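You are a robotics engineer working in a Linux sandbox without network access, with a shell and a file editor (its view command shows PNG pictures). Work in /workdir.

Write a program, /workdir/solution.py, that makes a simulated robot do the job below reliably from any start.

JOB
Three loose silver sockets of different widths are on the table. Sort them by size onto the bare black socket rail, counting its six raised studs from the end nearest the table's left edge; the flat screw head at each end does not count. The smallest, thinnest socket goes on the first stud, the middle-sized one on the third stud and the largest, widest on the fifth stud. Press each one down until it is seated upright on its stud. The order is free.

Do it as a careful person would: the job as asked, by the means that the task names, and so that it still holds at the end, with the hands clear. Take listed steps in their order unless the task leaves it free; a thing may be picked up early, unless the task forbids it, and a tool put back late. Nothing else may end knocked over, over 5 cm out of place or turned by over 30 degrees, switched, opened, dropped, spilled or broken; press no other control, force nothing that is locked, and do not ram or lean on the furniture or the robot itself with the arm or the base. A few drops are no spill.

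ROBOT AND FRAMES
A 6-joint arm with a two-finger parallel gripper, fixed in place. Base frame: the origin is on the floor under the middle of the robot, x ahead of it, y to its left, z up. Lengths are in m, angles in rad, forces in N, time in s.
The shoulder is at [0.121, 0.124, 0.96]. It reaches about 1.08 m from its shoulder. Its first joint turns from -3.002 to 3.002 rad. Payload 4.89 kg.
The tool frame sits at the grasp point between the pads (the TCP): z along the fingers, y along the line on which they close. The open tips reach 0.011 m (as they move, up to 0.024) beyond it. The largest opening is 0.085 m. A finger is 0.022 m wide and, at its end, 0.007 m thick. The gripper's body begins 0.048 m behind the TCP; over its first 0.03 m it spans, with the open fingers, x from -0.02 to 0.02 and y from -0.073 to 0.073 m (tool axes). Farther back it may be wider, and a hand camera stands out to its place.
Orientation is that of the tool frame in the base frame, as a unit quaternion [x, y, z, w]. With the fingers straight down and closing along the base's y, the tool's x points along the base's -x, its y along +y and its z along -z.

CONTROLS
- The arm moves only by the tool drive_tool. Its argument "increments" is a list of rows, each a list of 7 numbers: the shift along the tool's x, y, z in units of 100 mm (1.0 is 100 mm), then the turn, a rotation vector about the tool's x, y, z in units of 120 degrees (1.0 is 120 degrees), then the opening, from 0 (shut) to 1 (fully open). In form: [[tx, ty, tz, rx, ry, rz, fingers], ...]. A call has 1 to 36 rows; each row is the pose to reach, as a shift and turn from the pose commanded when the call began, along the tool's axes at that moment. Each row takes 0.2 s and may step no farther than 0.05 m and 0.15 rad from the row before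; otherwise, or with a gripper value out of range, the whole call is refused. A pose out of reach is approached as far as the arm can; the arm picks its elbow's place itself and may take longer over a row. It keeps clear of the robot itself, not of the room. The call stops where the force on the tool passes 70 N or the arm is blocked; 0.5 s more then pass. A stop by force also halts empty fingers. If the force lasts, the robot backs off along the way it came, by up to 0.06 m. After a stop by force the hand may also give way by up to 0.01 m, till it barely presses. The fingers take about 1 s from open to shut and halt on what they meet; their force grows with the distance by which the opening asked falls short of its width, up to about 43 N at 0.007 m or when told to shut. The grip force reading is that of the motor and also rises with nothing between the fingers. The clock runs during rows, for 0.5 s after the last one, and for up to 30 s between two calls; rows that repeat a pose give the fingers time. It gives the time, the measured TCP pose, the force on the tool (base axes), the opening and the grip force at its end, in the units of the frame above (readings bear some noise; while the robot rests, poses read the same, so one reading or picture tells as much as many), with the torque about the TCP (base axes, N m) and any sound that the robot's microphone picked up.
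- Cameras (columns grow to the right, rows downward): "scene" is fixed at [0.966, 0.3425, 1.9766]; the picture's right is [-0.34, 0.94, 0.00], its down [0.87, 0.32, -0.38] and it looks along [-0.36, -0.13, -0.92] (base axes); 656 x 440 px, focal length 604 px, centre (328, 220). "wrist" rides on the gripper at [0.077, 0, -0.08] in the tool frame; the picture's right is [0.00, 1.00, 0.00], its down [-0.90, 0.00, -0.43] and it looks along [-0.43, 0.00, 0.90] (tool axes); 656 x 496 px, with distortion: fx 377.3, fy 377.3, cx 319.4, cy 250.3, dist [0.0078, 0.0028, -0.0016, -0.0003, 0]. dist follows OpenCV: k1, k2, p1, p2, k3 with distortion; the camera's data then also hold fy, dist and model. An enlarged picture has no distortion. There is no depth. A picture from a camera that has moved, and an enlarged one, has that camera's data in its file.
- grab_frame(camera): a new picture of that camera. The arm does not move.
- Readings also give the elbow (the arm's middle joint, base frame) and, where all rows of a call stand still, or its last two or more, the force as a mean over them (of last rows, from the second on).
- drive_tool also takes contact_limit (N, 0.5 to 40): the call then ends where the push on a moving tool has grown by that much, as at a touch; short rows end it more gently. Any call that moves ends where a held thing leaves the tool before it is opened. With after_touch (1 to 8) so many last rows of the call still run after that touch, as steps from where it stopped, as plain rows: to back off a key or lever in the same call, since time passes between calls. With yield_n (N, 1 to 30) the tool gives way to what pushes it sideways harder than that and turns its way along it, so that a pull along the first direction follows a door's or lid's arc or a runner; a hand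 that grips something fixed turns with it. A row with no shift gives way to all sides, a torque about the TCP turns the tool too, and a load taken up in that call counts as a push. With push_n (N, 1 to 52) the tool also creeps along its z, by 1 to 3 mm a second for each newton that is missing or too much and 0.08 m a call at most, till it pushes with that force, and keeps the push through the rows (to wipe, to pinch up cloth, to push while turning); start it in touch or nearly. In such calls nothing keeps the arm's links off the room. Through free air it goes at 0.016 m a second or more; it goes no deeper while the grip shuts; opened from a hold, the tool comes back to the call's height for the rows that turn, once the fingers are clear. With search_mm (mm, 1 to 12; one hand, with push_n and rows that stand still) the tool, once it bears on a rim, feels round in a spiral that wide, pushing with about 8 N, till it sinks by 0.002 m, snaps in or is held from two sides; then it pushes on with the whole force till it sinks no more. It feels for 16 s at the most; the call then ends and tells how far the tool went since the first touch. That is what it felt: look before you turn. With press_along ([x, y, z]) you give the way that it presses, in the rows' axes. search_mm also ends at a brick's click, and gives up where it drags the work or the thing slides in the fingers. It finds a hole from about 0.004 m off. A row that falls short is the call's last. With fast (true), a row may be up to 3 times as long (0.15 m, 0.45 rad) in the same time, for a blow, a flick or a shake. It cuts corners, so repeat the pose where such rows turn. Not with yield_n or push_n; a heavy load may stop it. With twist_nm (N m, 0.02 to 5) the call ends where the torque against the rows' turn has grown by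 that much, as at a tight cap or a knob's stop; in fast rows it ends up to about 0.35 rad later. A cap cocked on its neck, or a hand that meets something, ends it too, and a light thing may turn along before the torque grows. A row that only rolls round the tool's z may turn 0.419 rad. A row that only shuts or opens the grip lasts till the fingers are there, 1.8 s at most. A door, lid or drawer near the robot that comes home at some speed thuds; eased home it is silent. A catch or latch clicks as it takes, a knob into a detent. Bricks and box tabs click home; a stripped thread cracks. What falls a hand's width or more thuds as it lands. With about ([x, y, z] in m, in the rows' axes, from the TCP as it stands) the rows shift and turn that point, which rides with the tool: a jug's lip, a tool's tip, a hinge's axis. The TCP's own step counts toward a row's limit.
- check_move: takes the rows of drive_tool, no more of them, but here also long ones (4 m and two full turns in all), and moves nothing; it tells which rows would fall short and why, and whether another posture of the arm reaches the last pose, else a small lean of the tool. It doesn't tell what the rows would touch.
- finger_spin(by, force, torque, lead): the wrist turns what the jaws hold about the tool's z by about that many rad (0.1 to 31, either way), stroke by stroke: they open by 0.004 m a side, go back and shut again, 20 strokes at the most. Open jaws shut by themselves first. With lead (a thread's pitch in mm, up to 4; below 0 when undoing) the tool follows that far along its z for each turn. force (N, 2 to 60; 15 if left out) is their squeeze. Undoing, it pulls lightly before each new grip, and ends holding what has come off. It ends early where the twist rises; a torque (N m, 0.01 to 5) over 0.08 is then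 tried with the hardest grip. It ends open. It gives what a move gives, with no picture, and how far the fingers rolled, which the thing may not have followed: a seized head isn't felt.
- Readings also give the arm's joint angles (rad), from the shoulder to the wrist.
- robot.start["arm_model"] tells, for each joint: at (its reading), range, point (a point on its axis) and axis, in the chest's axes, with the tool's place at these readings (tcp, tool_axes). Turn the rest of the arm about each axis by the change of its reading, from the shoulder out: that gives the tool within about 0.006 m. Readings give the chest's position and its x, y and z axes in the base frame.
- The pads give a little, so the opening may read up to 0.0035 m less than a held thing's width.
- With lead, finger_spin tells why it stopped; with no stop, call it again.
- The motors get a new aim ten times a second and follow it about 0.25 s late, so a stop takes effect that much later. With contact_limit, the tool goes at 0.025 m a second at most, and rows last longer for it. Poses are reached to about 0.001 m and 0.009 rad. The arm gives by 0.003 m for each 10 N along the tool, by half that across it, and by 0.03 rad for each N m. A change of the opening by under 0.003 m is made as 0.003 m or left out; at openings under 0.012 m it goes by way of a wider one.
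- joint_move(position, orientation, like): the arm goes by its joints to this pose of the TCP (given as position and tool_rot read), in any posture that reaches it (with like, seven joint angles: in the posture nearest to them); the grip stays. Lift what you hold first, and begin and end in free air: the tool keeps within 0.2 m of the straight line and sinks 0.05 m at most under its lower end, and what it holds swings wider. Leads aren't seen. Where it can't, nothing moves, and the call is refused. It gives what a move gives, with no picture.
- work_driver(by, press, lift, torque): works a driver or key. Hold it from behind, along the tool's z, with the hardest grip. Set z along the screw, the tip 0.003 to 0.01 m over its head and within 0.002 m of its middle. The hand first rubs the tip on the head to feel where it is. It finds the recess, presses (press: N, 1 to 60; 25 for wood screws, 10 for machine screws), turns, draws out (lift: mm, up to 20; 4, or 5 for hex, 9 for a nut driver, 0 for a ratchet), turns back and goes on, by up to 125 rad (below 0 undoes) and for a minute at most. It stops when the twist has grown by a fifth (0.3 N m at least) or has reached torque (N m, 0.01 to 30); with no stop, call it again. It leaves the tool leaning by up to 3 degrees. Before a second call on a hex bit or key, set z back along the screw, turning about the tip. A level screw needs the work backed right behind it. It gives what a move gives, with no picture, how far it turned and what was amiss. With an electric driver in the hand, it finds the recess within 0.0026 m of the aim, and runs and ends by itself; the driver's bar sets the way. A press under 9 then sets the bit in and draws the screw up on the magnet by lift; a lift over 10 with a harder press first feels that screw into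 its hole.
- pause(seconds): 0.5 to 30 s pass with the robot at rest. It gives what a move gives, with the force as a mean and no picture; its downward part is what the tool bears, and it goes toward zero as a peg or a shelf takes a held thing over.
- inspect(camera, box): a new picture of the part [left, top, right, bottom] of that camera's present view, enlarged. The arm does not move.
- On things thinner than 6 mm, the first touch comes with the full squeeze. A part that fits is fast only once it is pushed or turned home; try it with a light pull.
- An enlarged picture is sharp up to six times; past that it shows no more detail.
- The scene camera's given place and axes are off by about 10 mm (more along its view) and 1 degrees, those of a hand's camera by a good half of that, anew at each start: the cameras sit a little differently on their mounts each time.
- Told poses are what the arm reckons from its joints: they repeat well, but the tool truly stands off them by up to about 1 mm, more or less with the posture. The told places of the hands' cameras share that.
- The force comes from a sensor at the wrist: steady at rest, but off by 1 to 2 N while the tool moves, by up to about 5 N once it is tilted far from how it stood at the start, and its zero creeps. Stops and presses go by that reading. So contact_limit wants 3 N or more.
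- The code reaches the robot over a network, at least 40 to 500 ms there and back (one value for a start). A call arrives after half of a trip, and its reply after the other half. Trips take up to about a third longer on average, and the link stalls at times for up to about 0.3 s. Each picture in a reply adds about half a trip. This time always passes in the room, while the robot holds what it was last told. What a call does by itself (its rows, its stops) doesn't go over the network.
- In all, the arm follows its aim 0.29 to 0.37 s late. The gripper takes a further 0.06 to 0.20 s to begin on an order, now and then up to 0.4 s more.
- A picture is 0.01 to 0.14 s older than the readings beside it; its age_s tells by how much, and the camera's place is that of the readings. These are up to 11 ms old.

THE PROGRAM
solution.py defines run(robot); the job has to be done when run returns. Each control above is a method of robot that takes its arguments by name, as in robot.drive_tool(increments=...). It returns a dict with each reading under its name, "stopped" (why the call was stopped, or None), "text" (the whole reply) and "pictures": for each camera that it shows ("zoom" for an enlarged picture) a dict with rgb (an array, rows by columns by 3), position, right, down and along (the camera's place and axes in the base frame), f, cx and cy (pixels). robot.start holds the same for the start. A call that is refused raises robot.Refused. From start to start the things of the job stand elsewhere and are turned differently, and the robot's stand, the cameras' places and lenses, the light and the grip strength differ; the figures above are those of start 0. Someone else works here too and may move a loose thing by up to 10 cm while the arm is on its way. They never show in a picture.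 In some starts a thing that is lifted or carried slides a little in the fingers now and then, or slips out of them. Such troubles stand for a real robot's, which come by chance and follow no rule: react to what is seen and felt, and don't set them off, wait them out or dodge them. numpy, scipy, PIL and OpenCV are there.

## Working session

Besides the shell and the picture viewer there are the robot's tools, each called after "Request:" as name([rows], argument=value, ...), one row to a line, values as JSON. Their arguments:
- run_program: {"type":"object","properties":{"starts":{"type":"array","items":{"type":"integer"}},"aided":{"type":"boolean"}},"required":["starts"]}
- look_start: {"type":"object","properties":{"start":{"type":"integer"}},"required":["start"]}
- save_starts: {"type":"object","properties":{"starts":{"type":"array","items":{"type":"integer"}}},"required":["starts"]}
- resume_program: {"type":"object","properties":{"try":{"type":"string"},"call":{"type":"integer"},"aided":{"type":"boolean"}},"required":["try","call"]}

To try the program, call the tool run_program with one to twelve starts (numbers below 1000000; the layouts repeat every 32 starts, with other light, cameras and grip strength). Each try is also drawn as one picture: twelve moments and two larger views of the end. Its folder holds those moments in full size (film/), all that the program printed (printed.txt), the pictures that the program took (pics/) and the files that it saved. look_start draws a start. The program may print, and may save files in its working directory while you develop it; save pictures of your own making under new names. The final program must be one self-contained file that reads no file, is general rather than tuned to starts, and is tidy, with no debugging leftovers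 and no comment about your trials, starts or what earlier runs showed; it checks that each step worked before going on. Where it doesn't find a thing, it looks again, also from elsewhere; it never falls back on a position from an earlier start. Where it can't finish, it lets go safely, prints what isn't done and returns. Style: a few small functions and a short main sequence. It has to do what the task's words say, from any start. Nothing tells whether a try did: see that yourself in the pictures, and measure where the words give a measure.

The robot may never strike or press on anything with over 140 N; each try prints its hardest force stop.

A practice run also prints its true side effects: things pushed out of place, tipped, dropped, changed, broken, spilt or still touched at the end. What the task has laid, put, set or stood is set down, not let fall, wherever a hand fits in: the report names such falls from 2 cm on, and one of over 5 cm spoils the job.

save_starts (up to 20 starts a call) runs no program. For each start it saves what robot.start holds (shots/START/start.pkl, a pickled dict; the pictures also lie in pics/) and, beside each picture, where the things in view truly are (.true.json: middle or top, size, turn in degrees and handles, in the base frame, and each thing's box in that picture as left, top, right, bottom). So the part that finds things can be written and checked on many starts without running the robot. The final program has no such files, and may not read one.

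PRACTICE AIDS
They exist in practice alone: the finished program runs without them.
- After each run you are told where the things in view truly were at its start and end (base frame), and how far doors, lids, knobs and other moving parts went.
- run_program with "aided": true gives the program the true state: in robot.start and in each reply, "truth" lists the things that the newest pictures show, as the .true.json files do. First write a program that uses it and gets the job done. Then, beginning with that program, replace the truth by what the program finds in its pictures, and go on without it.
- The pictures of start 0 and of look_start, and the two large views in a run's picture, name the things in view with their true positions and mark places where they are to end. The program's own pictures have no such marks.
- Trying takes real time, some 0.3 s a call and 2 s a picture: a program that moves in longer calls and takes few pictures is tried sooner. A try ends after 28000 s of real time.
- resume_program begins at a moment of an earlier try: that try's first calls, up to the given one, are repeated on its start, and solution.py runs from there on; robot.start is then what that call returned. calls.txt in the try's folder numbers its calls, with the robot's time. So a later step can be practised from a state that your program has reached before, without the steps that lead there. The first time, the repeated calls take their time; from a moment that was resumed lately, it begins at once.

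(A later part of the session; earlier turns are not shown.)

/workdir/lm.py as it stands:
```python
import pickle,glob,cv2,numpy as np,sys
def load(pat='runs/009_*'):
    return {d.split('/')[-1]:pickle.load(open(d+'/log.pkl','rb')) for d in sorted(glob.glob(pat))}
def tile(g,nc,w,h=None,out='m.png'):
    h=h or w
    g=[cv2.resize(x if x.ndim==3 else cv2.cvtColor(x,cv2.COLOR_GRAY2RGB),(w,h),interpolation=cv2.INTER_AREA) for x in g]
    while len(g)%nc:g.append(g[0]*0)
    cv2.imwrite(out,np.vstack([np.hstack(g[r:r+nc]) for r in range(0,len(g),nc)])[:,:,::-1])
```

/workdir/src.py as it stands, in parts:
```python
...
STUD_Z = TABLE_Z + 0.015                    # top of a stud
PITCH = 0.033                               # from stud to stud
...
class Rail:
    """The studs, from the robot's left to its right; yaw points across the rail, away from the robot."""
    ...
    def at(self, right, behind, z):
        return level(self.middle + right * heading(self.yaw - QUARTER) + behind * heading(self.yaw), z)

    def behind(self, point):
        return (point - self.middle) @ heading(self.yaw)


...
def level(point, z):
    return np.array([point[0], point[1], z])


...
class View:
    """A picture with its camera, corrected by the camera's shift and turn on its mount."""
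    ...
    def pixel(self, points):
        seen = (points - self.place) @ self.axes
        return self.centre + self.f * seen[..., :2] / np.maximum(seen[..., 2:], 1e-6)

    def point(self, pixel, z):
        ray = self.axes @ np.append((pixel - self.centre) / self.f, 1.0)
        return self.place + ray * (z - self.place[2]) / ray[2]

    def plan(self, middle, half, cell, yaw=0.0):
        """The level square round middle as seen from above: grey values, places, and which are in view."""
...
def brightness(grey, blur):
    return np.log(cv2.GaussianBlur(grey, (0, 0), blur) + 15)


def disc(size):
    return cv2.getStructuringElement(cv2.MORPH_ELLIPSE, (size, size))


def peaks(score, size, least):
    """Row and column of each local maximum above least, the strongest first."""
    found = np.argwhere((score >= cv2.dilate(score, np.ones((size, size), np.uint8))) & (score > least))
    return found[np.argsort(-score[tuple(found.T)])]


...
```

```bash
cd /workdir && head -48 runs/010_start7/trace.txt | cut -c1-200; echo ======; cat runs/010_start6/trace.txt | cut -c1-170
```

```text
spot_rail []
   find_stud_row [0.2389, 0.8108, 0.735, -0.0061]
measure_rail []
     #1 4.1 [0.3215, 0.7696, 0.8988] [-0.1, -0.4, -0.2] 0.0851   
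     #2 look 0 
   find_stud_row None
     #3 5.6 [0.3217, 0.7534, 0.9354] [-0.2, 0.2, 0.2] 0.0851   
     #4 look 1 
   find_stud_row [0.2354, 0.8123, 0.735, 0.0]
   fit_rail 6 [0.2335, 0.8169, 0.7349, -0.0049] [0.0, 2.4, -10.7] [-0.25, 0.29, 0.13]
     #5 8.2 [0.3265, 0.8075, 0.8433] [0.1, -0.1, -0.3] 0.0851   
     #6 look 2 
   fit_rail 12 [0.2332, 0.813, 0.735, -0.0035] [0.0, -0.7, -12.5] [-0.17, 0.34, 0.09]
     #7 12.0 [0.3065, 0.8021, 0.8451] [0.3, -0.1, 0.0] 0.0851   
     #8 look 3 
   fit_rail 18 [0.2329, 0.813, 0.735, -0.0022] [-0.3, 0.0, -12.3] [-0.08, 0.45, 0.04]
     #9 14.6 [0.316, 0.82, 0.7993] [-0.3, -0.4, -0.1] 0.0851   
     #10 look 4 
   fit_rail 24 [0.2329, 0.8129, 0.735, -0.0004] [-0.4, -0.7, -12.3] [-0.24, 0.46, -0.07]
find_sockets []
     #11 16.2 [0.3162, 0.8201, 0.8071] [0.3, -0.6, -0.4] 0.0851   
     #12 18.8 [0.1952, 0.5824, 1.0295] [0.3, 0.0, -0.3] 0.0851   
     #13 look 5 
     #14 look 6 
   find_mouth 0.78 [0.088, 0.7142, 0.745] 12.3 turn 20 off [-0.3, 0.8]
     #15 look 7 
   find_mouth 0.43 [0.4082, 0.7987, 0.745] 9.3 turn 30 off [3.0, 15.2]
     #16 look 8 
   find_mouth 0.27 [0.518, 0.8729, 0.745] 15.3 turn 0 off [14.8, -8.5]
     #17 look 9 
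   find_mouth 0.45 [0.325, 0.7989, 0.745] 12.3 turn 5 off [1.7, 3.5]
     #18 look 10 
   find_mouth 0.46 [0.2117, 0.8009, 0.745] 7.3 turn 30 off [-18.5, 5.5]
     #19 look 11 
   find_mouth 0.43 [0.2614, 0.7969, 0.745] 11.3 turn 15 off [0.2, 1.5]
     #20 look 12 
   find_mouth 0.45 [0.2614, 0.7964, 0.745] 10.3 turn 20 off [-29.8, 1.0]
     #21 look 13 
   find_mouth 0.20 [-0.1583, 0.9806, 0.745] 8.3 turn 5 off [28.5, -1.8]
     #22 look 14 
   find_mouth 0.44 [0.0227, 0.9582, 0.745] 9.3 turn 30 off [-7.5, -24.2]
     #23 look 15 
   find_mouth 0.29 [-0.063, 0.8629, 0.745] 16.3 turn 35 off [-6.3, 7.5]
     #24 look 16 
   find_mouth 0.33 [-0.0508, 0.8456, 0.745] 15.3 turn 35 off [-8.0, 9.2]
     #25 look 17 
   find_mouth 0.31 [0.301, 0.8426, 0.745] 12.3 turn 40 off [-12.2, 2.2]
     #26 look 18 
======
spot_rail []
   find_stud_row [0.2816, 0.8137, 0.735, -0.0179]
measure_rail []
     #1 4.3 [0.3634, 0.7733, 0.8997] [-1.1, -0.5, 0.3] 0.0853   
     #2 look 0 
   find_stud_row [0.2775, 0.8092, 0.735, -0.0062]
   fit_rail 6 [0.2783, 0.8128, 0.735, -0.0058] [0.0, 2.2, -7.6] [-0.19, -0.18, -0.09]
     #3 7.5 [0.3688, 0.8033, 0.8452] [0.0, -0.6, 0.2] 0.0853   
     #4 look 1 
   fit_rail 12 [0.2814, 0.812, 0.735, -0.0049] [-1.9, 1.7, -7.9] [-0.16, -0.41, -0.11]
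     #5 11.9 [0.3549, 0.803, 0.8449] [-0.5, -0.6, 0.3] 0.0853   
     #6 look 2 
   fit_rail 18 [0.281, 0.8117, 0.735, -0.002] [-1.5, 2.8, -8.1] [0.08, -0.42, -0.26]
     #7 15.1 [0.3629, 0.8206, 0.8] [-0.4, -0.5, 0.0] 0.0853   
     #8 look 3 
   fit_rail 24 [0.281, 0.8117, 0.735, -0.0014] [-1.4, 2.0, -8.0] [-0.11, -0.43, -0.31]
find_sockets []
     #9 17.3 [0.3628, 0.8204, 0.8074] [-0.2, -0.8, -0.4] 0.0853   
     #10 20.1 [0.2432, 0.5823, 1.0297] [-1.3, -0.8, -0.1] 0.0853   
     #11 look 4 
     #12 look 5 
   find_mouth 0.75 [0.0697, 0.668, 0.745] 12.3 turn 20 off [-0.5, -1.2]
     #13 look 6 
   find_mouth 0.78 [0.1249, 0.5931, 0.745] 8.3 turn 20 off [-0.3, 0.8]
     #14 look 7 
   find_mouth 0.28 [0.4272, 0.7758, 0.745] 16.3 turn 30 off [21.0, 3.5]
     #15 look 8 
   find_mouth 0.83 [0.334, 0.6298, 0.745] 14.3 turn 15 off [-0.2, 0.5]
pick [0]
     #16 31.8 [0.1237, 0.6716, 0.8054] [-0.5, -1.1, -0.4] 0.0323   
     #17 look 9 
   find_mouth 0.85 [0.1247, 0.5924, 0.745] 8.3 turn 20 off [-0.2, -0.6]
   find_square 20
     #18 34.4 [0.1249, 0.5923, 0.7852] [-0.2, 0.1, -0.3] 0.0323   
     #19 look 10 
   find_mouth 0.73 [0.1247, 0.5926, 0.745] 8.3 turn 20 off [0.0, 0.2]
     #20 36.6 [0.1246, 0.5921, 0.7745] [-1.0, -0.1, 0.6] 0.0323   
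     #21 38.9 [0.1247, 0.5923, 0.7553] [-0.5, -0.8, 0.8] 0.0323 {'contact_limit': 5}  
     #22 41.1 [0.1247, 0.5922, 0.7552] [-0.2, -0.6, 1.2] 0.0124   
     #23 42.9 [0.1246, 0.5917, 0.7864] [-0.3, -0.8, -0.5] 0.0124   
put_on [0]
     #24 46.2 [0.2818, 0.7668, 0.7868] [-1.1, -0.4, -0.3] 0.0124   
line_up [0]
     #25 48.0 [0.2811, 0.8168, 0.7866] [-1.2, -0.7, -0.7] 0.0124   
     #26 look 11 
   find_mouth 0.79 [0.2801, 0.8128, 0.7771] 7.9 turn 0 off [-1.0, -4.0]
   find_held 0.62 foot-tcp [-0.0, 1.1, 39.8] tilt [-0.0, 0.0]
   find_stud None
     #27 50.7 [0.2822, 0.8114, 0.7802] [-0.9, -0.4, 0.1] 0.0124   
     #28 53.1 [0.2819, 0.8113, 0.7705] [0.0, 0.1, 0.6] 0.0124 {'contact_limit': 5}  stopped in row 7: the force on the tool changed by as much as was asked; the commanded
     #29 55.2 [0.2818, 0.8113, 0.7705] [-0.1, -0.1, 0.4] 0.026   
press [0]
     #30 56.9 [0.2821, 0.8114, 0.7906] [-0.3, -0.6, -0.3] 0.026   
     #31 58.3 [0.281, 0.8122, 0.7914] [-0.2, -0.3, -0.8] 0.026   
     #32 look 12 
   find_mouth 0.74 [0.2808, 0.8119, 0.755] 8.3 turn 0 off [-0.2, 0.2]
     #33 60.9 [0.281, 0.8122, 0.7914] [-0.2, -0.4, -0.9] 0.0   
     #34 62.4 [0.2803, 0.8116, 0.7839] [-0.3, -0.9, -0.4] 0.0   
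     #35 64.5 [0.2805, 0.8118, 0.7793] [-0.6, -0.8, 0.7] 0.0 {'contact_limit': 5}  stopped in row 5: the force on the tool changed by as much as was asked; the commanded 
     #36 66.9 [0.2807, 0.8123, 0.779] [-2.3, -2.1, 16.1] 0.0 {'push_n': 15}  
     #37 69.3 [0.2807, 0.8129, 0.779] [-2.9, -3.9, 24.8] 0.0 {'push_n': 25}  
     #38 71.8 [0.2805, 0.8125, 0.7777] [-4.0, -7.8, 34.5] 0.0 {'push_n': 35} snap 
     #39 74.0 [0.2811, 0.8119, 0.8039] [-0.4, 0.8, -0.5] 0.0   
pick [2]
     #40 76.3 [0.0682, 0.747, 0.805] [-0.4, -0.7, 0.1] 0.0367   
     #41 look 13 
   find_mouth 0.73 [0.0695, 0.6672, 0.745] 12.3 turn 20 off [-0.2, -0.8]
   find_square 80
     #42 78.7 [0.0698, 0.6674, 0.7857] [-0.8, -0.4, 0.4] 0.0367   
     #43 look 14 
   find_mouth 0.84 [0.0697, 0.6676, 0.745] 12.3 turn 20 off [0.2, 0.4]
     #44 80.8 [0.0698, 0.6672, 0.7745] [-0.7, -0.4, 0.5] 0.0367   
     #45 83.0 [0.0695, 0.6672, 0.7547] [-1.0, -0.7, 0.3] 0.0367 {'contact_limit': 5}  
     #46 85.3 [0.0695, 0.6673, 0.7548] [-1.1, -0.5, 0.2] 0.0172   
     #47 87.1 [0.0697, 0.6674, 0.7868] [-0.7, 0.0, -0.7] 0.0172   
put_on [2]
     #48 90.7 [0.3472, 0.7659, 0.7863] [-0.7, -0.4, -0.3] 0.0172   
line_up [2]
     #49 92.6 [0.3468, 0.8166, 0.787] [-1.3, -0.9, -0.2] 0.0172   
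     #50 look 15 
   find_mouth 0.85 [0.3458, 0.8174, 0.7775] 12.3 turn 30 off [-1.0, 0.8]
   find_held 0.72 foot-tcp [-0.5, 0.9, 34.5] tilt [-0.6, 0.7]
   find_stud [-0.4, 0.3]
     #51 95.4 [0.3476, 0.8118, 0.7745] [-0.5, -0.3, 0.3] 0.0172   
     #52 97.9 [0.3473, 0.8119, 0.7649] [-1.0, -0.8, 3.9] 0.0172 {'contact_limit': 5}  
     #53 99.9 [0.3473, 0.8118, 0.7629] [-0.9, -0.3, 0.1] 0.0309   
press [2]
     #54 101.5 [0.3473, 0.8118, 0.7909] [-1.0, -0.9, -0.7] 0.0309   
     #55 103.0 [0.3474, 0.8119, 0.7908] [-0.8, -1.0, -0.8] 0.0309   
     #56 look 16 
   find_mouth 0.82 [0.3464, 0.8124, 0.755] 12.3 turn 30 off [-0.6, 0.8]
     #57 105.7 [0.3473, 0.8119, 0.7908] [-0.7, -1.3, -0.6] 0.0   
     #58 107.2 [0.3462, 0.8119, 0.7839] [-1.0, -0.5, 0.9] 0.0   
     #59 109.3 [0.3465, 0.8122, 0.7793] [-0.4, -0.4, 1.4] 0.0 {'contact_limit': 5}  stopped in row 5: the force on the tool changed by as much as was asked; the commanded
     #60 111.8 [0.3469, 0.8125, 0.779] [-2.1, -3.5, 14.8] 0.0 {'push_n': 15}  
     #61 114.2 [0.3471, 0.8129, 0.7789] [-3.7, -5.9, 25.3] 0.0 {'push_n': 25}  
     #62 116.7 [0.3469, 0.812, 0.778] [-5.5, -10.5, 34.3] 0.0 {'push_n': 35} snap 
     #63 118.9 [0.3464, 0.812, 0.8033] [-0.9, -0.7, -1.1] 0.0   
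pick [4]
     #64 120.8 [0.3336, 0.7073, 0.8052] [-0.8, -0.4, 0.3] 0.0399   
     #65 look 17 
   find_mouth 0.75 [0.3336, 0.6294, 0.745] 14.3 turn 15 off [-0.4, -0.4]
   find_square 75
     #66 123.0 [0.3334, 0.6294, 0.7851] [-1.4, 0.3, 0.4] 0.0399   
     #67 look 18 
   find_mouth 0.83 [0.334, 0.6296, 0.745] 14.3 turn 15 off [0.4, 0.2]
     #68 125.1 [0.3346, 0.6296, 0.7744] [-0.9, -0.5, -0.4] 0.0399   
     #69 127.1 [0.3347, 0.6297, 0.7544] [-0.3, -0.5, 0.3] 0.0399 {'contact_limit': 5}  
     #70 129.4 [0.3347, 0.6297, 0.7544] [-0.7, -0.1, 0.7] 0.0191   
     #71 131.2 [0.3344, 0.6296, 0.7871] [-0.6, -1.1, -0.6] 0.0191   
put_on [4]
     #72 133.8 [0.4126, 0.7663, 0.7867] [-0.9, -0.8, -1.1] 0.0191   
line_up [4]
     #73 135.7 [0.4127, 0.8168, 0.787] [-0.6, -0.4, -0.1] 0.0191   
     #74 look 19 
   find_mouth 0.81 [0.4117, 0.817, 0.7775] 14.3 turn 30 off [-1.0, 0.2]
   find_held 0.68 foot-tcp [-0.1, 0.9, 34.1] tilt [-0.0, 0.1]
   find_stud [-0.2, 0.3]
     #75 138.6 [0.4137, 0.8122, 0.774] [-0.4, -1.4, 0.6] 0.0191   
     #76 140.8 [0.4142, 0.812, 0.7647] [-1.7, -1.9, 4.5] 0.0191 {'contact_limit': 5}  
     #77 143.4 [0.4141, 0.8121, 0.7648] [-1.1, -1.3, 0.6] 0.0332   
press [4]
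     #78 145.1 [0.4141, 0.8121, 0.7886] [-0.9, -0.7, -0.7] 0.0332   
     #79 146.5 [0.4131, 0.8113, 0.7908] [-0.4, -0.3, -0.8] 0.0332   
     #80 look 20 
   find_mouth 0.80 [0.4132, 0.8123, 0.755] 14.3 turn 30 off [0.2, 0.8]
     #81 149.2 [0.413, 0.8113, 0.7908] [-0.5, -0.4, -0.5] 0.0   
     #82 150.6 [0.413, 0.8126, 0.7841] [-0.7, -0.3, 0.3] 0.0   
     #83 153.0 [0.4131, 0.8122, 0.7793] [-0.8, -0.3, 0.9] 0.0 {'contact_limit': 5}  stopped in row 6: the force on the tool changed by as much as was asked; the commanded
     #84 155.4 [0.4132, 0.8125, 0.7789] [-2.4, -2.8, 15.3] 0.0 {'push_n': 15}  
     #85 157.9 [0.4128, 0.8124, 0.7779] [-4.1, -6.7, 25.1] 0.0 {'push_n': 25} snap 
     #86 160.1 [0.4138, 0.8123, 0.8084] [-0.7, -0.1, -0.9] 0.0   
check []
     #87 162.7 [0.4137, 0.8123, 0.8089] [-0.9, -0.5, -0.5] 0.0853   
     #88 164.3 [0.3624, 0.794, 0.8544] [-0.8, -0.4, 0.1] 0.0853   
     #89 look 21 
   find_mouth 0.75 [0.2802, 0.8121, 0.754] 8.3 turn 0 off [-0.8, 0.4]
     #90 look 22 
   find_mouth 0.88 [0.3466, 0.812, 0.754] 12.3 turn 30 off [-0.4, 0.4]
     #91 look 23 
   find_mouth 0.88 [0.4128, 0.8117, 0.754] 14.3 turn 30 off [-0.2, 0.2]
PRINT All three sockets are seated.
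```

```bash
cd /workdir && grep -n "find_mouth 0.[5-9]" runs/010_start7/trace.txt | head -12; cat > lg.py <<'EOF'
import pickle,cv2,numpy as np,glob
from lm import tile
def log(d):
    d=glob.glob(f'/workdir/runs/{d}')[0]
    l=pickle.load(open(d+'/log.pkl','rb'))
    for e in l: e['pic']['rgb']=cv2.imdecode(e['pic']['rgb'],cv2.IMREAD_UNCHANGED)
    return l
if __name__=='__main__':
    import sys
    l=log(sys.argv[1]); idx=eval(sys.argv[2]); nc=int(sys.argv[3]); w=int(sys.argv[4]) if len(sys.argv)>4 else 656
    g=[]
    for i in idx:
        x=l[i]['pic']['rgb'].copy(); cv2.putText(x,f"{i} {l[i]['tag']}",(5,25),0,0.8,(255,255,0),2); g.append(x)
    tile(g,nc,w,w*502//656)
EOF
python3 lg.py 010_start7 "[0,1,5,20,21,22]" 3
```

```text
25:   find_mouth 0.78 [0.088, 0.7142, 0.745] 12.3 turn 20 off [-0.3, 0.8]
55:   find_mouth 0.80 [0.0881, 0.7138, 0.745] 12.3 turn 20 off [-1.3, 0.2]
57:   find_mouth 0.83 [0.1894, 0.6088, 0.745] 8.3 turn 5 off [-1.0, 0.2]
71:   find_mouth 0.56 [0.4159, 0.802, 0.745] 7.3 turn 25 off [19.5, 4.5]
80:   find_mouth 0.75 [0.0881, 0.7142, 0.745] 12.3 turn 20 off [-1.0, 1.0]
110:   find_mouth 0.82 [0.088, 0.7136, 0.745] 12.3 turn 20 off [-0.5, 0.5]
112:   find_mouth 0.84 [0.189, 0.6086, 0.745] 8.3 turn 5 off [-0.5, 0.5]
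128:   find_mouth 0.56 [0.4157, 0.8019, 0.745] 7.3 turn 30 off [19.2, 4.8]
136:   find_mouth 0.76 [0.0882, 0.7142, 0.745] 12.3 turn 20 off [-0.8, 1.0]
166:   find_mouth 0.81 [0.0876, 0.7138, 0.745] 12.3 turn 20 off [-0.8, 0.5]
168:   find_mouth 0.84 [0.1889, 0.6086, 0.745] 8.3 turn 5 off [-0.5, 0.2]
186:   find_mouth 0.55 [0.4154, 0.802, 0.745] 7.3 turn 35 off [19.0, 4.8]
```

View /workdir/m.png

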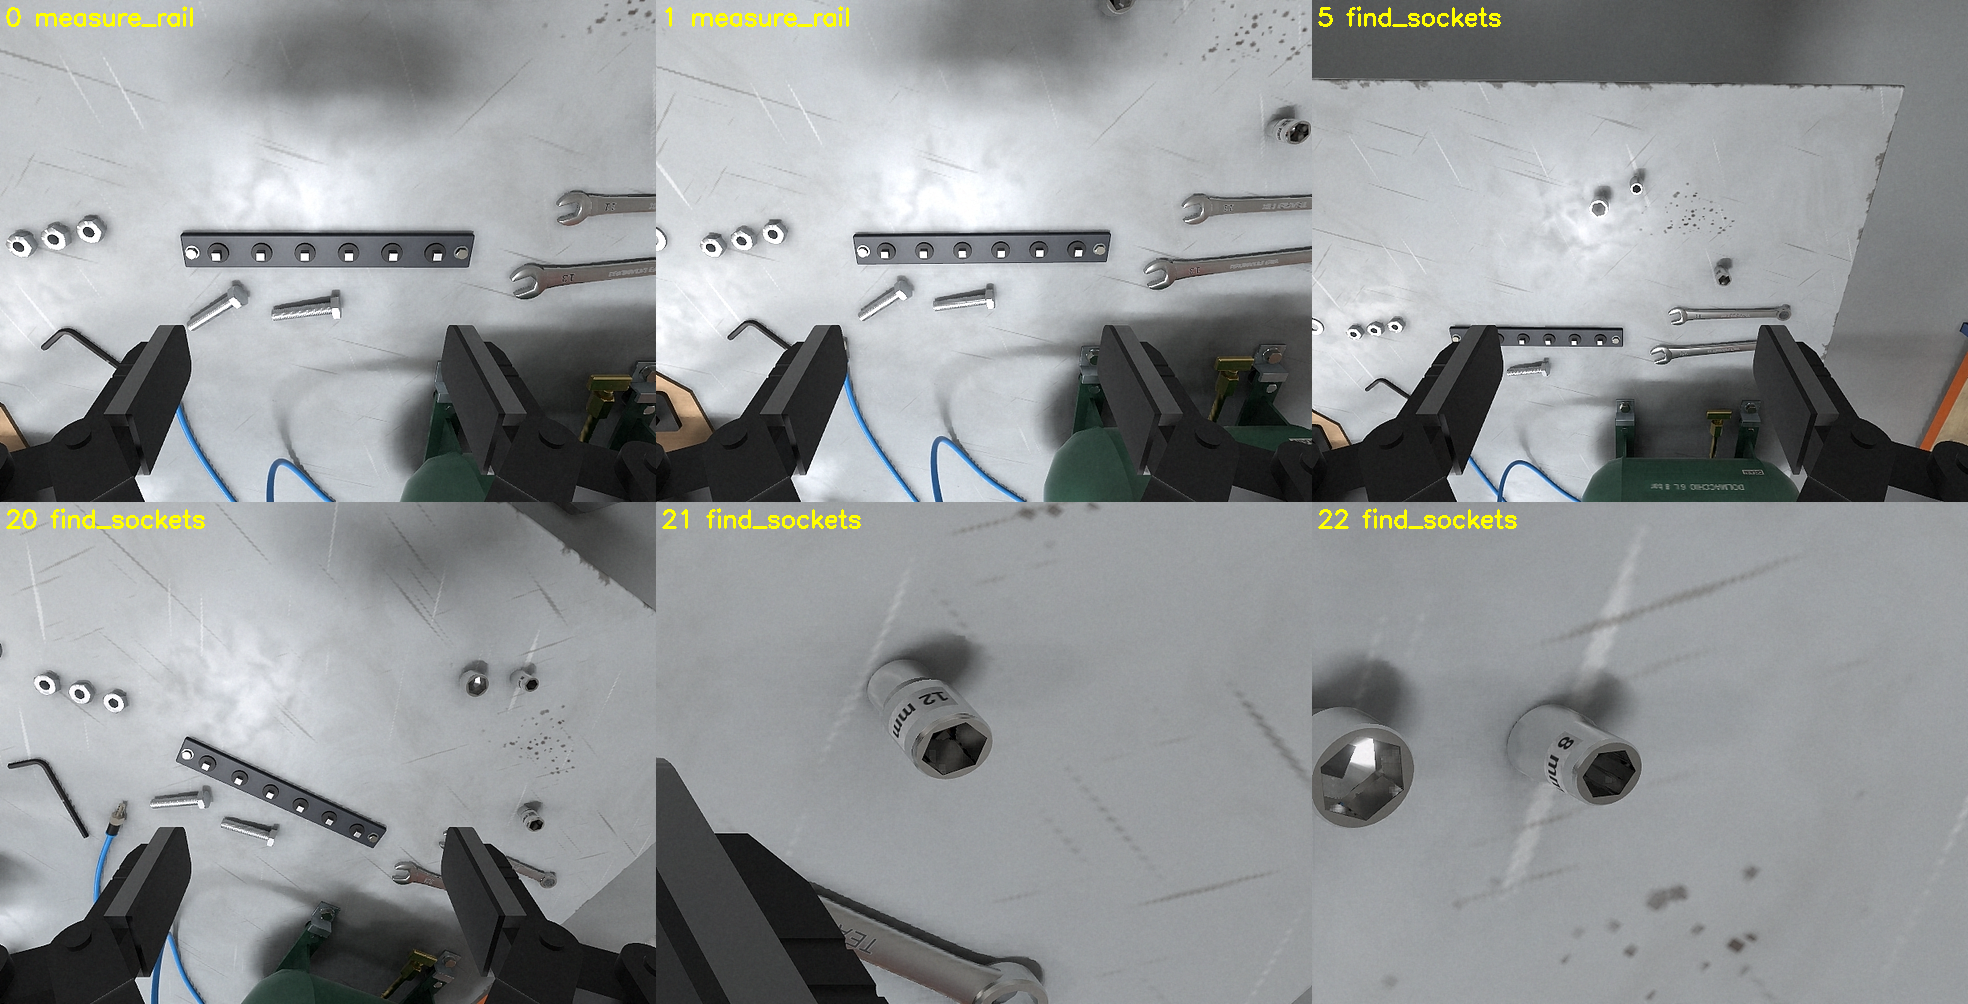

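```bash
cd /workdir && cat > t_spot.py <<'EOF'
from src import *
from lg import *
import lm,json
np.set_printoptions(suppress=True,linewidth=220,precision=2)
cal=pickle.load(open('cal.pkl','rb'))
cases=[]
for n,l in lm.load().items():
    pose,mount=cal[n]; cases.append((n,View(l[0]['pic'],mount),Rail(pose),[x['centre'] for x in l[0]['truth'] if x['name']=='socket']))
def truth(i):
    t=json.load(open(f'shots/{i}/pics/000_scene.true.json'))['things']
    s=[np.array(x['centre']) for x in t if x['name']=='socket stud']; d=s[2]-s[0]
    return Rail(np.r_[s[0][:2],STUD_Z,np.arctan2(d[1],d[0])]),[x['centre'] for x in t if x['name']=='socket']
for i,ks in ((6,[4]),(7,[5,20])):
    l=log(f'010_start{i}')
    for k in ks: cases.append((f'{i}/{k}',View(l[k]['pic'],l[k]['mount']),*truth(i)))
for i in range(32):
    s=pickle.load(open(f'shots/{i}/start.pkl','rb'))
    t=[x['centre'] for x in json.load(open(f'shots/{i}/pics/000_wrist.true.json'))['things'] if x['name']=='socket']
    if t: cases.append((f's{i}',View(s['pictures']['wrist']),truth(i)[0],t))
def dark(view,middle):
    grey, places, inside = view.plan(middle, 0.4, 0.001)
    light = brightness(grey, 1.0)
    score = cv2.GaussianBlur(cv2.morphologyEx(light, cv2.MORPH_CLOSE, disc(35)) - light, (0, 0), 3.5)
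    return score*inside,places
def busy(view,middle):
    grey, places, inside = view.plan(middle, 0.4, 0.001)
    light = brightness(grey, 1.0)
    e=cv2.GaussianBlur(np.hypot(*np.gradient(light)),(0,0),4)
    return (e-cv2.morphologyEx(e,cv2.MORPH_OPEN,disc(41)))*inside*10,places
def corner(view,middle):
    grey, places, inside = view.plan(middle, 0.4, 0.001)
    dy,dx=np.gradient(brightness(grey, 1.0)); s=dx+1j*dy
    b=lambda x:cv2.GaussianBlur(np.float32(x),(0,0),4.5)
    e=b(abs(s)); q=s*s/(abs(s)+1e-6)
    return (e-np.hypot(b(q.real),b(q.imag)))*inside*10,places
if __name__=='__main__':
  g=[]
  for n,v,rail,T in cases:
    print(n,end=': ')
    for f in (dark,corner):
        score,places=f(v,rail.at(-0.1,-0.15,0.745)); p=tuple(peaks(score,25,0.03).T); P,S=places[p],score[p]
        keep=np.array([rail.behind(x)<-0.03 for x in P]); P,S=P[keep],S[keep]
        out=[]
        for t in T:
            near=np.nonzero(np.linalg.norm(P[:,:2]-t[:2],axis=1)<0.028)[0]
            out.append('%d(%.2f)'%(near[0],S[near[0]]) if len(near) else '--')
        print(' '.join(out).ljust(26),'n>.15:',(S>0.15).sum(),end=' | ')
    print()
EOF
python3 t_spot.py
```

```text
009_start0: 3(0.74) 1(0.91) 0(1.06)    n>.15: 11 | 2(1.35) 1(1.48) 0(1.50)    n>.15: 19 | 
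009_start1: 2(0.86) 1(0.96) 0(1.15)    n>.15: 11 | 0(1.99) 2(1.51) 1(1.58)    n>.15: 26 | 
009_start10: 6(0.70) 1(1.10) 0(1.21)    n>.15: 13 | 0(1.74) 1(1.67) 2(1.67)    n>.15: 19 | 
009_start2: 9(0.52) 1(1.03) 0(1.07)    n>.15: 15 | 1(1.79) 4(1.57) 2(1.74)    n>.15: 30 | 
009_start3: 5(0.60) 1(0.88) 0(1.06)    n>.15: 16 | 0(1.94) 4(1.40) 2(1.79)    n>.15: 28 | 
009_start5: 6(0.60) 0(0.86) 3(0.68)    n>.15: 13 | 1(1.49) 2(1.46) 4(1.08)    n>.15: 25 | 
6/4: 1(0.77) 0(0.88) 3(0.65)    n>.15: 9 | 0(1.58) 1(1.30) 2(1.19)    n>.15: 21 | 
7/5: 6(0.52) 0(0.91) 1(0.65)    n>.15: 10 | 2(1.58) 0(1.71) 5(0.86)    n>.15: 21 | 
7/20: 1(0.88) 0(1.10) 3(0.72)    n>.15: 9 | 1(1.91) 0(1.99) 2(1.37)    n>.15: 16 | 
s0: -- -- --                   n>.15: 20 | -- -- --                   n>.15: 21 | 
s1: -- -- --                   n>.15: 8 | -- -- --                   n>.15: 14 | 
s2: 2(0.92) 1(0.92) 0(1.24)    n>.15: 44 | 0(2.28) 2(1.90) 1(1.97)    n>.15: 62 | 
s3: -- 0(1.34) --              n>.15: 27 | -- 0(2.17) --              n>.15: 30 | 
s4: 0(1.06) 19(0.12) 2(0.70)   n>.15: 16 | 0(2.02) -- 1(1.21)         n>.15: 21 | 
s5: 1(0.75) 2(0.71) 3(0.69)    n>.15: 22 | 0(1.57) 3(0.88) 1(1.12)    n>.15: 33 | 
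s6: 1(0.85) 0(1.05) --         n>.15: 24 | 0(2.17) 1(1.92) --         n>.15: 29 | 
s7: -- -- --                   n>.15: 34 | 33(0.18) 40(0.12) --       n>.15: 36 | 
s8: 2(0.85) 7(0.65) --         n>.15: 46 | 0(2.20) 24(0.30) --        n>.15: 38 | 
s9: 9(0.53) 3(0.73) 0(1.00)    n>.15: 21 | 0(1.63) -- 1(1.63)         n>.15: 48 | 
s10: 4(0.80) -- 0(1.21)         n>.15: 20 | 1(1.74) -- 0(1.81)         n>.15: 27 | 
s11: 5(0.59) -- --              n>.15: 26 | 0(1.98) -- 131(0.06)       n>.15: 49 | 
s12: 0(0.77) 1(0.73) 26(0.12)   n>.15: 24 | 0(1.88) 1(1.37) 65(0.05)   n>.15: 34 | 
s13: -- -- 12(0.18)             n>.15: 13 | 71(0.03) -- 11(0.26)       n>.15: 17 | 
s14: 6(0.75) 1(0.89) 0(1.09)    n>.15: 25 | 3(1.20) 1(1.55) 0(1.71)    n>.15: 31 | 
s15: 3(0.69) 4(0.65) 0(0.87)    n>.15: 27 | 2(1.35) 0(1.79) 1(1.78)    n>.15: 35 | 
s16: 6(0.75) -- 0(1.00)         n>.15: 19 | 0(1.51) -- 3(1.48)         n>.15: 24 | 
s17: 1(0.74) 4(0.67) 0(1.36)    n>.15: 22 | 0(2.15) 2(1.29) 1(1.90)    n>.15: 32 | 
s18: 2(0.85) 1(0.85) 0(1.48)    n>.15: 40 | 0(2.13) 2(1.69) 1(2.00)    n>.15: 53 | 
s19: -- -- --                   n>.15: 6 | -- -- --                   n>.15: 6 | 
s20: -- -- --                   n>.15: 11 | -- -- --                   n>.15: 12 | 
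s21: 7(0.55) -- 0(1.15)         n>.15: 15 | 3(0.79) -- 0(1.66)         n>.15: 19 | 
s22: 10(0.58) 1(0.87) 0(0.88)   n>.15: 31 | 2(1.43) 1(1.59) 0(1.65)    n>.15: 39 | 
s23: 9(0.58) -- 0(1.06)         n>.15: 35 | 1(1.68) 67(0.09) 0(1.97)   n>.15: 39 | 
s24: 3(0.67) -- 0(0.97)         n>.15: 12 | 1(1.73) -- 0(1.77)         n>.15: 17 | 
s25: 5(0.65) 6(0.63) 0(1.20)    n>.15: 26 | 0(1.80) 8(0.78) 1(1.79)    n>.15: 41 | 
s26: -- -- --                   n>.15: 8 | -- -- --                   n>.15: 7 | 
s27: 10(0.53) 1(0.85) 0(0.93)   n>.15: 26 | 1(1.54) 0(1.88) 2(1.50)    n>.15: 34 | 
s28: 1(0.88) 42(0.15) 0(1.41)   n>.15: 41 | 0(2.30) 10(0.65) 1(1.85)   n>.15: 47 | 
s29: 3(0.66) 35(0.08) 14(0.44)  n>.15: 28 | 0(1.71) 11(0.43) 44(0.10)  n>.15: 33 | 
s30: 4(0.72) 1(0.86) 0(1.11)    n>.15: 36 | 1(1.77) 0(1.90) 2(1.53)    n>.15: 47 | 
s31: 1(0.71) -- --              n>.15: 14 | 0(2.09) -- --              n>.15: 12 | 
```

```bash
cd /workdir && cat > t_row.py <<'EOF'
from src import *
from lg import *
np.set_printoptions(suppress=True,linewidth=220,precision=2)
l=log('010_start7'); g=[]
for k in (0,1):
    v=View(l[k]['pic']); m=np.array([0.3145,0.812,0.735])
    grey, places, inside = v.plan(m, 0.16, 0.001)
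    light = brightness(grey, 1.0)
    spot = cv2.GaussianBlur(light - cv2.morphologyEx(light, cv2.MORPH_OPEN, disc(13)), (0, 0), 2.0) * inside
    p=peaks(spot,11,0.15); p=p[abs(p[:,0]-162)<10]; p=p[np.argsort(p[:,1])]; print(p.tolist(),spot[tuple(p.T)])
    print(light[p[3,0],60:260:3])
    g+=[np.uint8(grey[110:210]),np.uint8(np.clip(spot[110:210]*200,0,255))]
tile(g,2,963,300)
EOF
python3 t_row.py
```

```text
[[158, 68], [160, 85], [160, 116], [160, 147], [160, 179], [160, 211], [160, 242], [158, 260]] [0.39 0.65 0.62 0.55 0.48 0.46 0.5  0.54]
[5.13 4.57 4.95 4.95 4.82 4.53 4.54 4.74 5.46 5.23 4.42 4.45 4.64 4.66 4.7  4.7  4.71 4.57 5.41 5.56 4.76 4.58 4.79 4.82 4.84 4.86 4.87 4.73 5.   5.59 5.37 4.7  4.9  4.94 4.96 4.97 4.96 4.87 4.76 5.46 5.57 4.88 4.93
 5.01 5.01 5.01 5.   4.97 4.73 4.9  5.58 5.31 4.84 4.98 4.99 4.98 4.97 4.93 4.67 4.57 5.37 5.57 4.94 4.91 4.9  5.16 5.48]
[[158, 68], [160, 84], [160, 116], [160, 147], [160, 179], [160, 211], [160, 243], [158, 260]] [0.42 0.64 0.59 0.49 0.44 0.46 0.45 0.51]
[4.98 4.83 5.1  5.1  4.83 4.61 4.6  4.99 5.56 5.17 4.5  4.61 4.73 4.75 4.77 4.77 4.77 4.61 5.47 5.55 4.79 4.68 4.87 4.9  4.9  4.91 4.9  4.78 5.04 5.59 5.27 4.75 4.94 4.99 5.01 5.01 5.01 4.95 4.78 5.41 5.57 4.98 4.91
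 5.05 5.06 5.06 5.05 5.03 4.8  4.9  5.57 5.47 4.84 5.03 5.04 5.04 5.02 5.   4.84 4.73 5.21 5.59 5.09 4.92 4.94 5.08 5.47]
```

View /workdir/m.png

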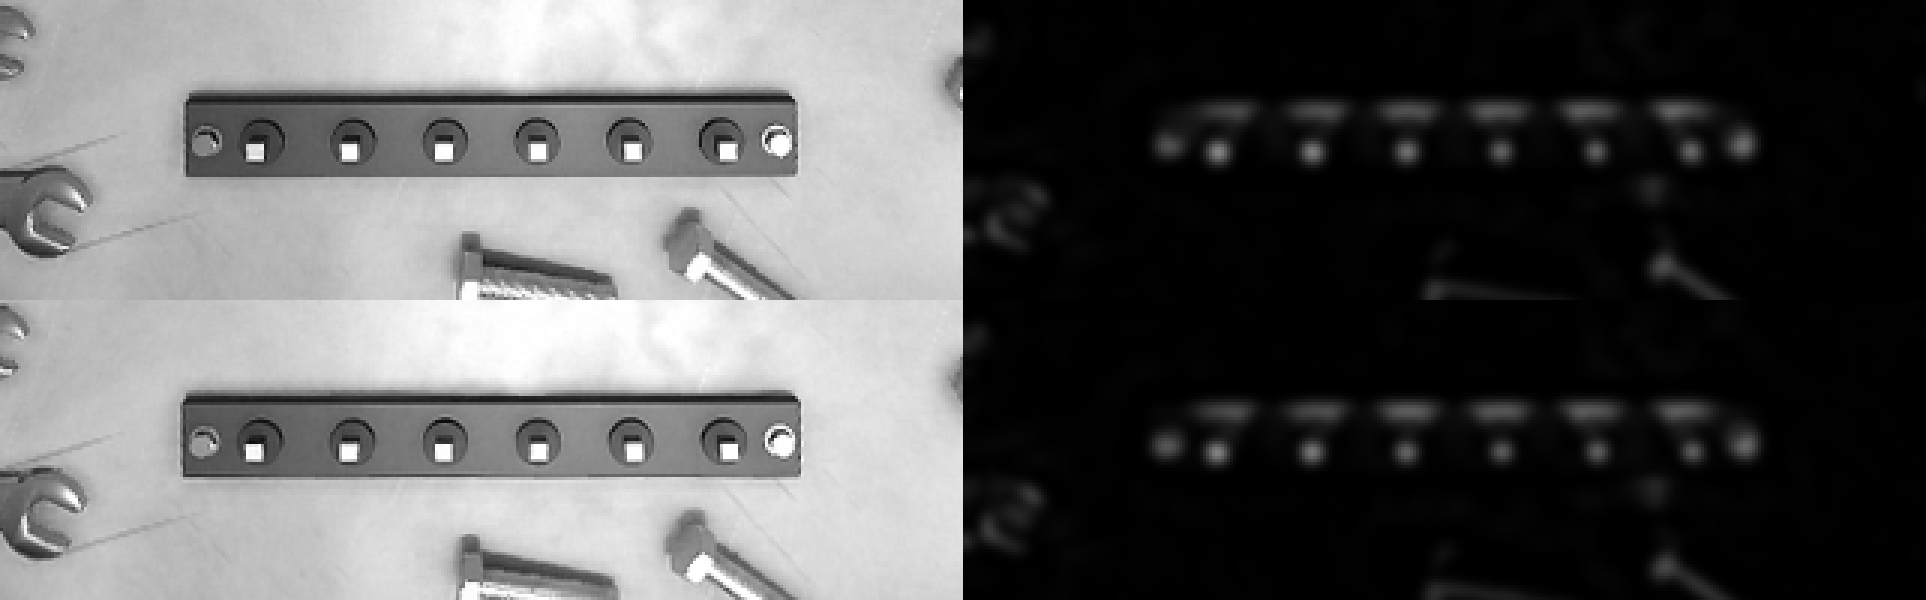

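```bash
cd /workdir && cat > t_row.py <<'EOF'
from src import *
from lg import *
import lm,json
np.set_printoptions(suppress=True,linewidth=220,precision=2)
def rows(view,middle,half,mid):
    cell=0.001
    grey, places, inside = view.plan(middle, half, cell)
    light = brightness(grey, 1.0)
    spot = cv2.GaussianBlur(light - cv2.morphologyEx(light, cv2.MORPH_OPEN, disc(13)), (0, 0), 2.0) * inside
    spots, spot = peaks(spot, 11, 0.15)[:600], cv2.dilate(spot, np.ones((3, 3), np.uint8))
    read=lambda image,cells: image[tuple(np.clip(np.rint(cells).astype(int), 0, len(image) - 1).T)]
    T=np.zeros(3);F=np.zeros(3)
    for first in spots:
        for last in spots[abs(np.linalg.norm(spots - first, axis=1) * cell / (5 * PITCH) - 1) < 0.09]:
            line, side = np.linspace(first, last, 11), (last - first)[::-1] * [1, -1] * 0.022 / (5 * PITCH)
            beside = min(np.median(read(light, line + side)), np.median(read(light, line - side)))
            s=read(spot, line[::2]); gaps=read(light, line[1::2]); gs=read(spot,line[1::2])
            sc=[min(s.min(), beside - gaps.max()), min(s.min(),2*(beside-gaps.mean())), min(s.min()-gs.mean(),3*(beside-gaps.mean()))]
            c=(places[tuple(first)]+places[tuple(last)])/2
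            if np.linalg.norm(c-mid)<0.04: T=np.maximum(T,sc)
            else: F=np.maximum(F,sc)
    return T,F
def mid(i):
    t=json.load(open(f'shots/{i}/pics/000_scene.true.json'))['things']
    s=[np.array(x['centre']) for x in t if x['name']=='socket stud']; return level(s[0]+(s[2]-s[0])*2.5/4,STUD_Z)
R=[]
for i in range(32):
    v=View(pickle.load(open(f'shots/{i}/start.pkl','rb'))['pictures']['scene']); R.append(rows(v,v.point(v.centre,STUD_Z),0.7,mid(i)))
R=np.array(R); print('scene true low',np.sort(R[:,0],0)[:3].T,'false high',np.sort(R[:,1],0)[-3:].T,'margin',(R[:,0]-R[:,1]).min(0))
R=[]
for n,l in lm.load().items():
    i=int(n.split('start')[1]); R.append(rows(View([e for e in l if e['tag']=='calib'][0]['pic']),mid(i),0.16,mid(i)))
for i in (6,7): R.append(rows(View(log(f'010_start{i}')[0]['pic']),mid(i),0.16,mid(i)))
R=np.array(R); print(R[:,0].T,R[:,1].T)
EOF
python3 t_row.py
```

```text
scene true low [[0.21 0.3  0.32]
 [0.44 0.48 0.52]
 [0.42 0.51 0.52]] false high [[0.17 0.18 0.3 ]
 [0.36 0.4  0.65]
 [0.09 0.24 0.57]] margin [0.08 0.06 0.13]
[[0.29 0.31 0.26 0.33 0.28 0.22 0.34 0.2 ]
 [0.66 0.65 0.63 0.7  0.72 0.62 0.61 0.46]
 [0.64 0.62 0.61 0.67 0.69 0.73 0.58 0.43]] [[0.2  0.22 0.01 0.07 0.01 0.01 0.   0.01]
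 [0.2  0.22 0.02 0.07 0.02 0.01 0.29 0.02]
 [0.12 0.17 0.   0.   0.   0.   0.13 0.  ]]
```

```bash
cd /workdir && python3 - <<'EOF'
import re
src=open('t_row.py').read().split('R=[]')[0].replace("else: F=np.maximum(F,sc)","else:\n                F=np.maximum(F,sc)\n                if sc[2]>0.2: print('false',np.round(sc,2),view.pixel(places[tuple(first)]),view.pixel(places[tuple(last)]),c,mid,s,gaps,beside)")
exec(src)
for i in range(32):
    v=View(pickle.load(open(f'shots/{i}/start.pkl','rb'))['pictures']['scene']); T,F=rows(v,v.point(v.centre,STUD_Z),0.7,mid(i))
    if F[2]>0.2: print(i,T,F)
EOF
```

```text
false [-0.17  0.35  0.26] [187.32 215.79] [160.92 128.83] [0.39 0.81 0.73] [0.31 0.81 0.73] [0.77 0.75 0.55 0.44 0.35 0.61] [4.59 4.53 4.49 4.5  5.26] 5.0905604
false [0.08 0.65 0.57] [191.8 234.7] [168.06 142.82] [0.36 0.8  0.73] [0.31 0.81 0.73] [0.73 0.77 0.76 0.71 0.76 0.65] [4.62 4.59 4.53 4.46 5.01] 5.0930114
false [0.08 0.65 0.57] [168.06 142.82] [191.8 234.7] [0.36 0.8  0.73] [0.31 0.81 0.73] [0.65 0.76 0.71 0.76 0.77 0.73] [5.01 4.46 4.53 4.59 4.62] 5.0930114
false [-0.17  0.35  0.26] [160.92 128.83] [187.32 215.79] [0.39 0.81 0.73] [0.31 0.81 0.73] [0.61 0.35 0.44 0.55 0.75 0.77] [5.26 4.5  4.49 4.53 4.59] 5.0905604
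1 [0.42 0.71 0.7 ] [0.08 0.65 0.57]
false [-0.17  0.4   0.24] [194.65 169.55] [198.83  81.31] [0.43 0.81 0.73] [0.36 0.81 0.73] [0.84 0.78 0.79 0.78 0.4  0.66] [4.57 4.54 4.48 4.82 5.19] 5.022271
false [-0.17  0.4   0.24] [198.83  81.31] [194.65 169.55] [0.43 0.81 0.73] [0.36 0.81 0.73] [0.66 0.4  0.78 0.79 0.78 0.84] [5.19 4.82 4.48 4.54 4.57] 5.022271
6 [0.37 0.75 0.73] [0.18 0.4  0.24]
```

```bash
cd /workdir && sed -i 's/sc=\[min(s.min(), beside - gaps.max()), min(s.min(),2\*(beside-gaps.mean())), /sc=[min(s.min()-gs.max(),3*(beside-gaps.mean())), min(s.min()-np.ptp(gaps)\/2,3*(beside-gaps.mean())), /; s/<0.04: T/<(0.04 if half>0.5 else 0.015): T/' t_row.py && python3 t_row.py
```

```text
scene true low [[0.41 0.5  0.52]
 [0.36 0.43 0.45]
 [0.42 0.51 0.52]] false high [[0.03 0.06 0.28]
 [0.04 0.24 0.38]
 [0.09 0.24 0.57]] margin [0.41 0.23 0.13]
[[0.63 0.61 0.6  0.66 0.67 0.72 0.57 0.42]
 [0.53 0.5  0.47 0.58 0.58 0.6  0.47 0.3 ]
 [0.64 0.62 0.61 0.67 0.69 0.73 0.58 0.43]] [[0.05 0.02 0.   0.   0.   0.   0.   0.  ]
 [0.1  0.19 0.   0.   0.   0.   0.   0.  ]
 [0.12 0.39 0.   0.   0.   0.   0.13 0.  ]]
```

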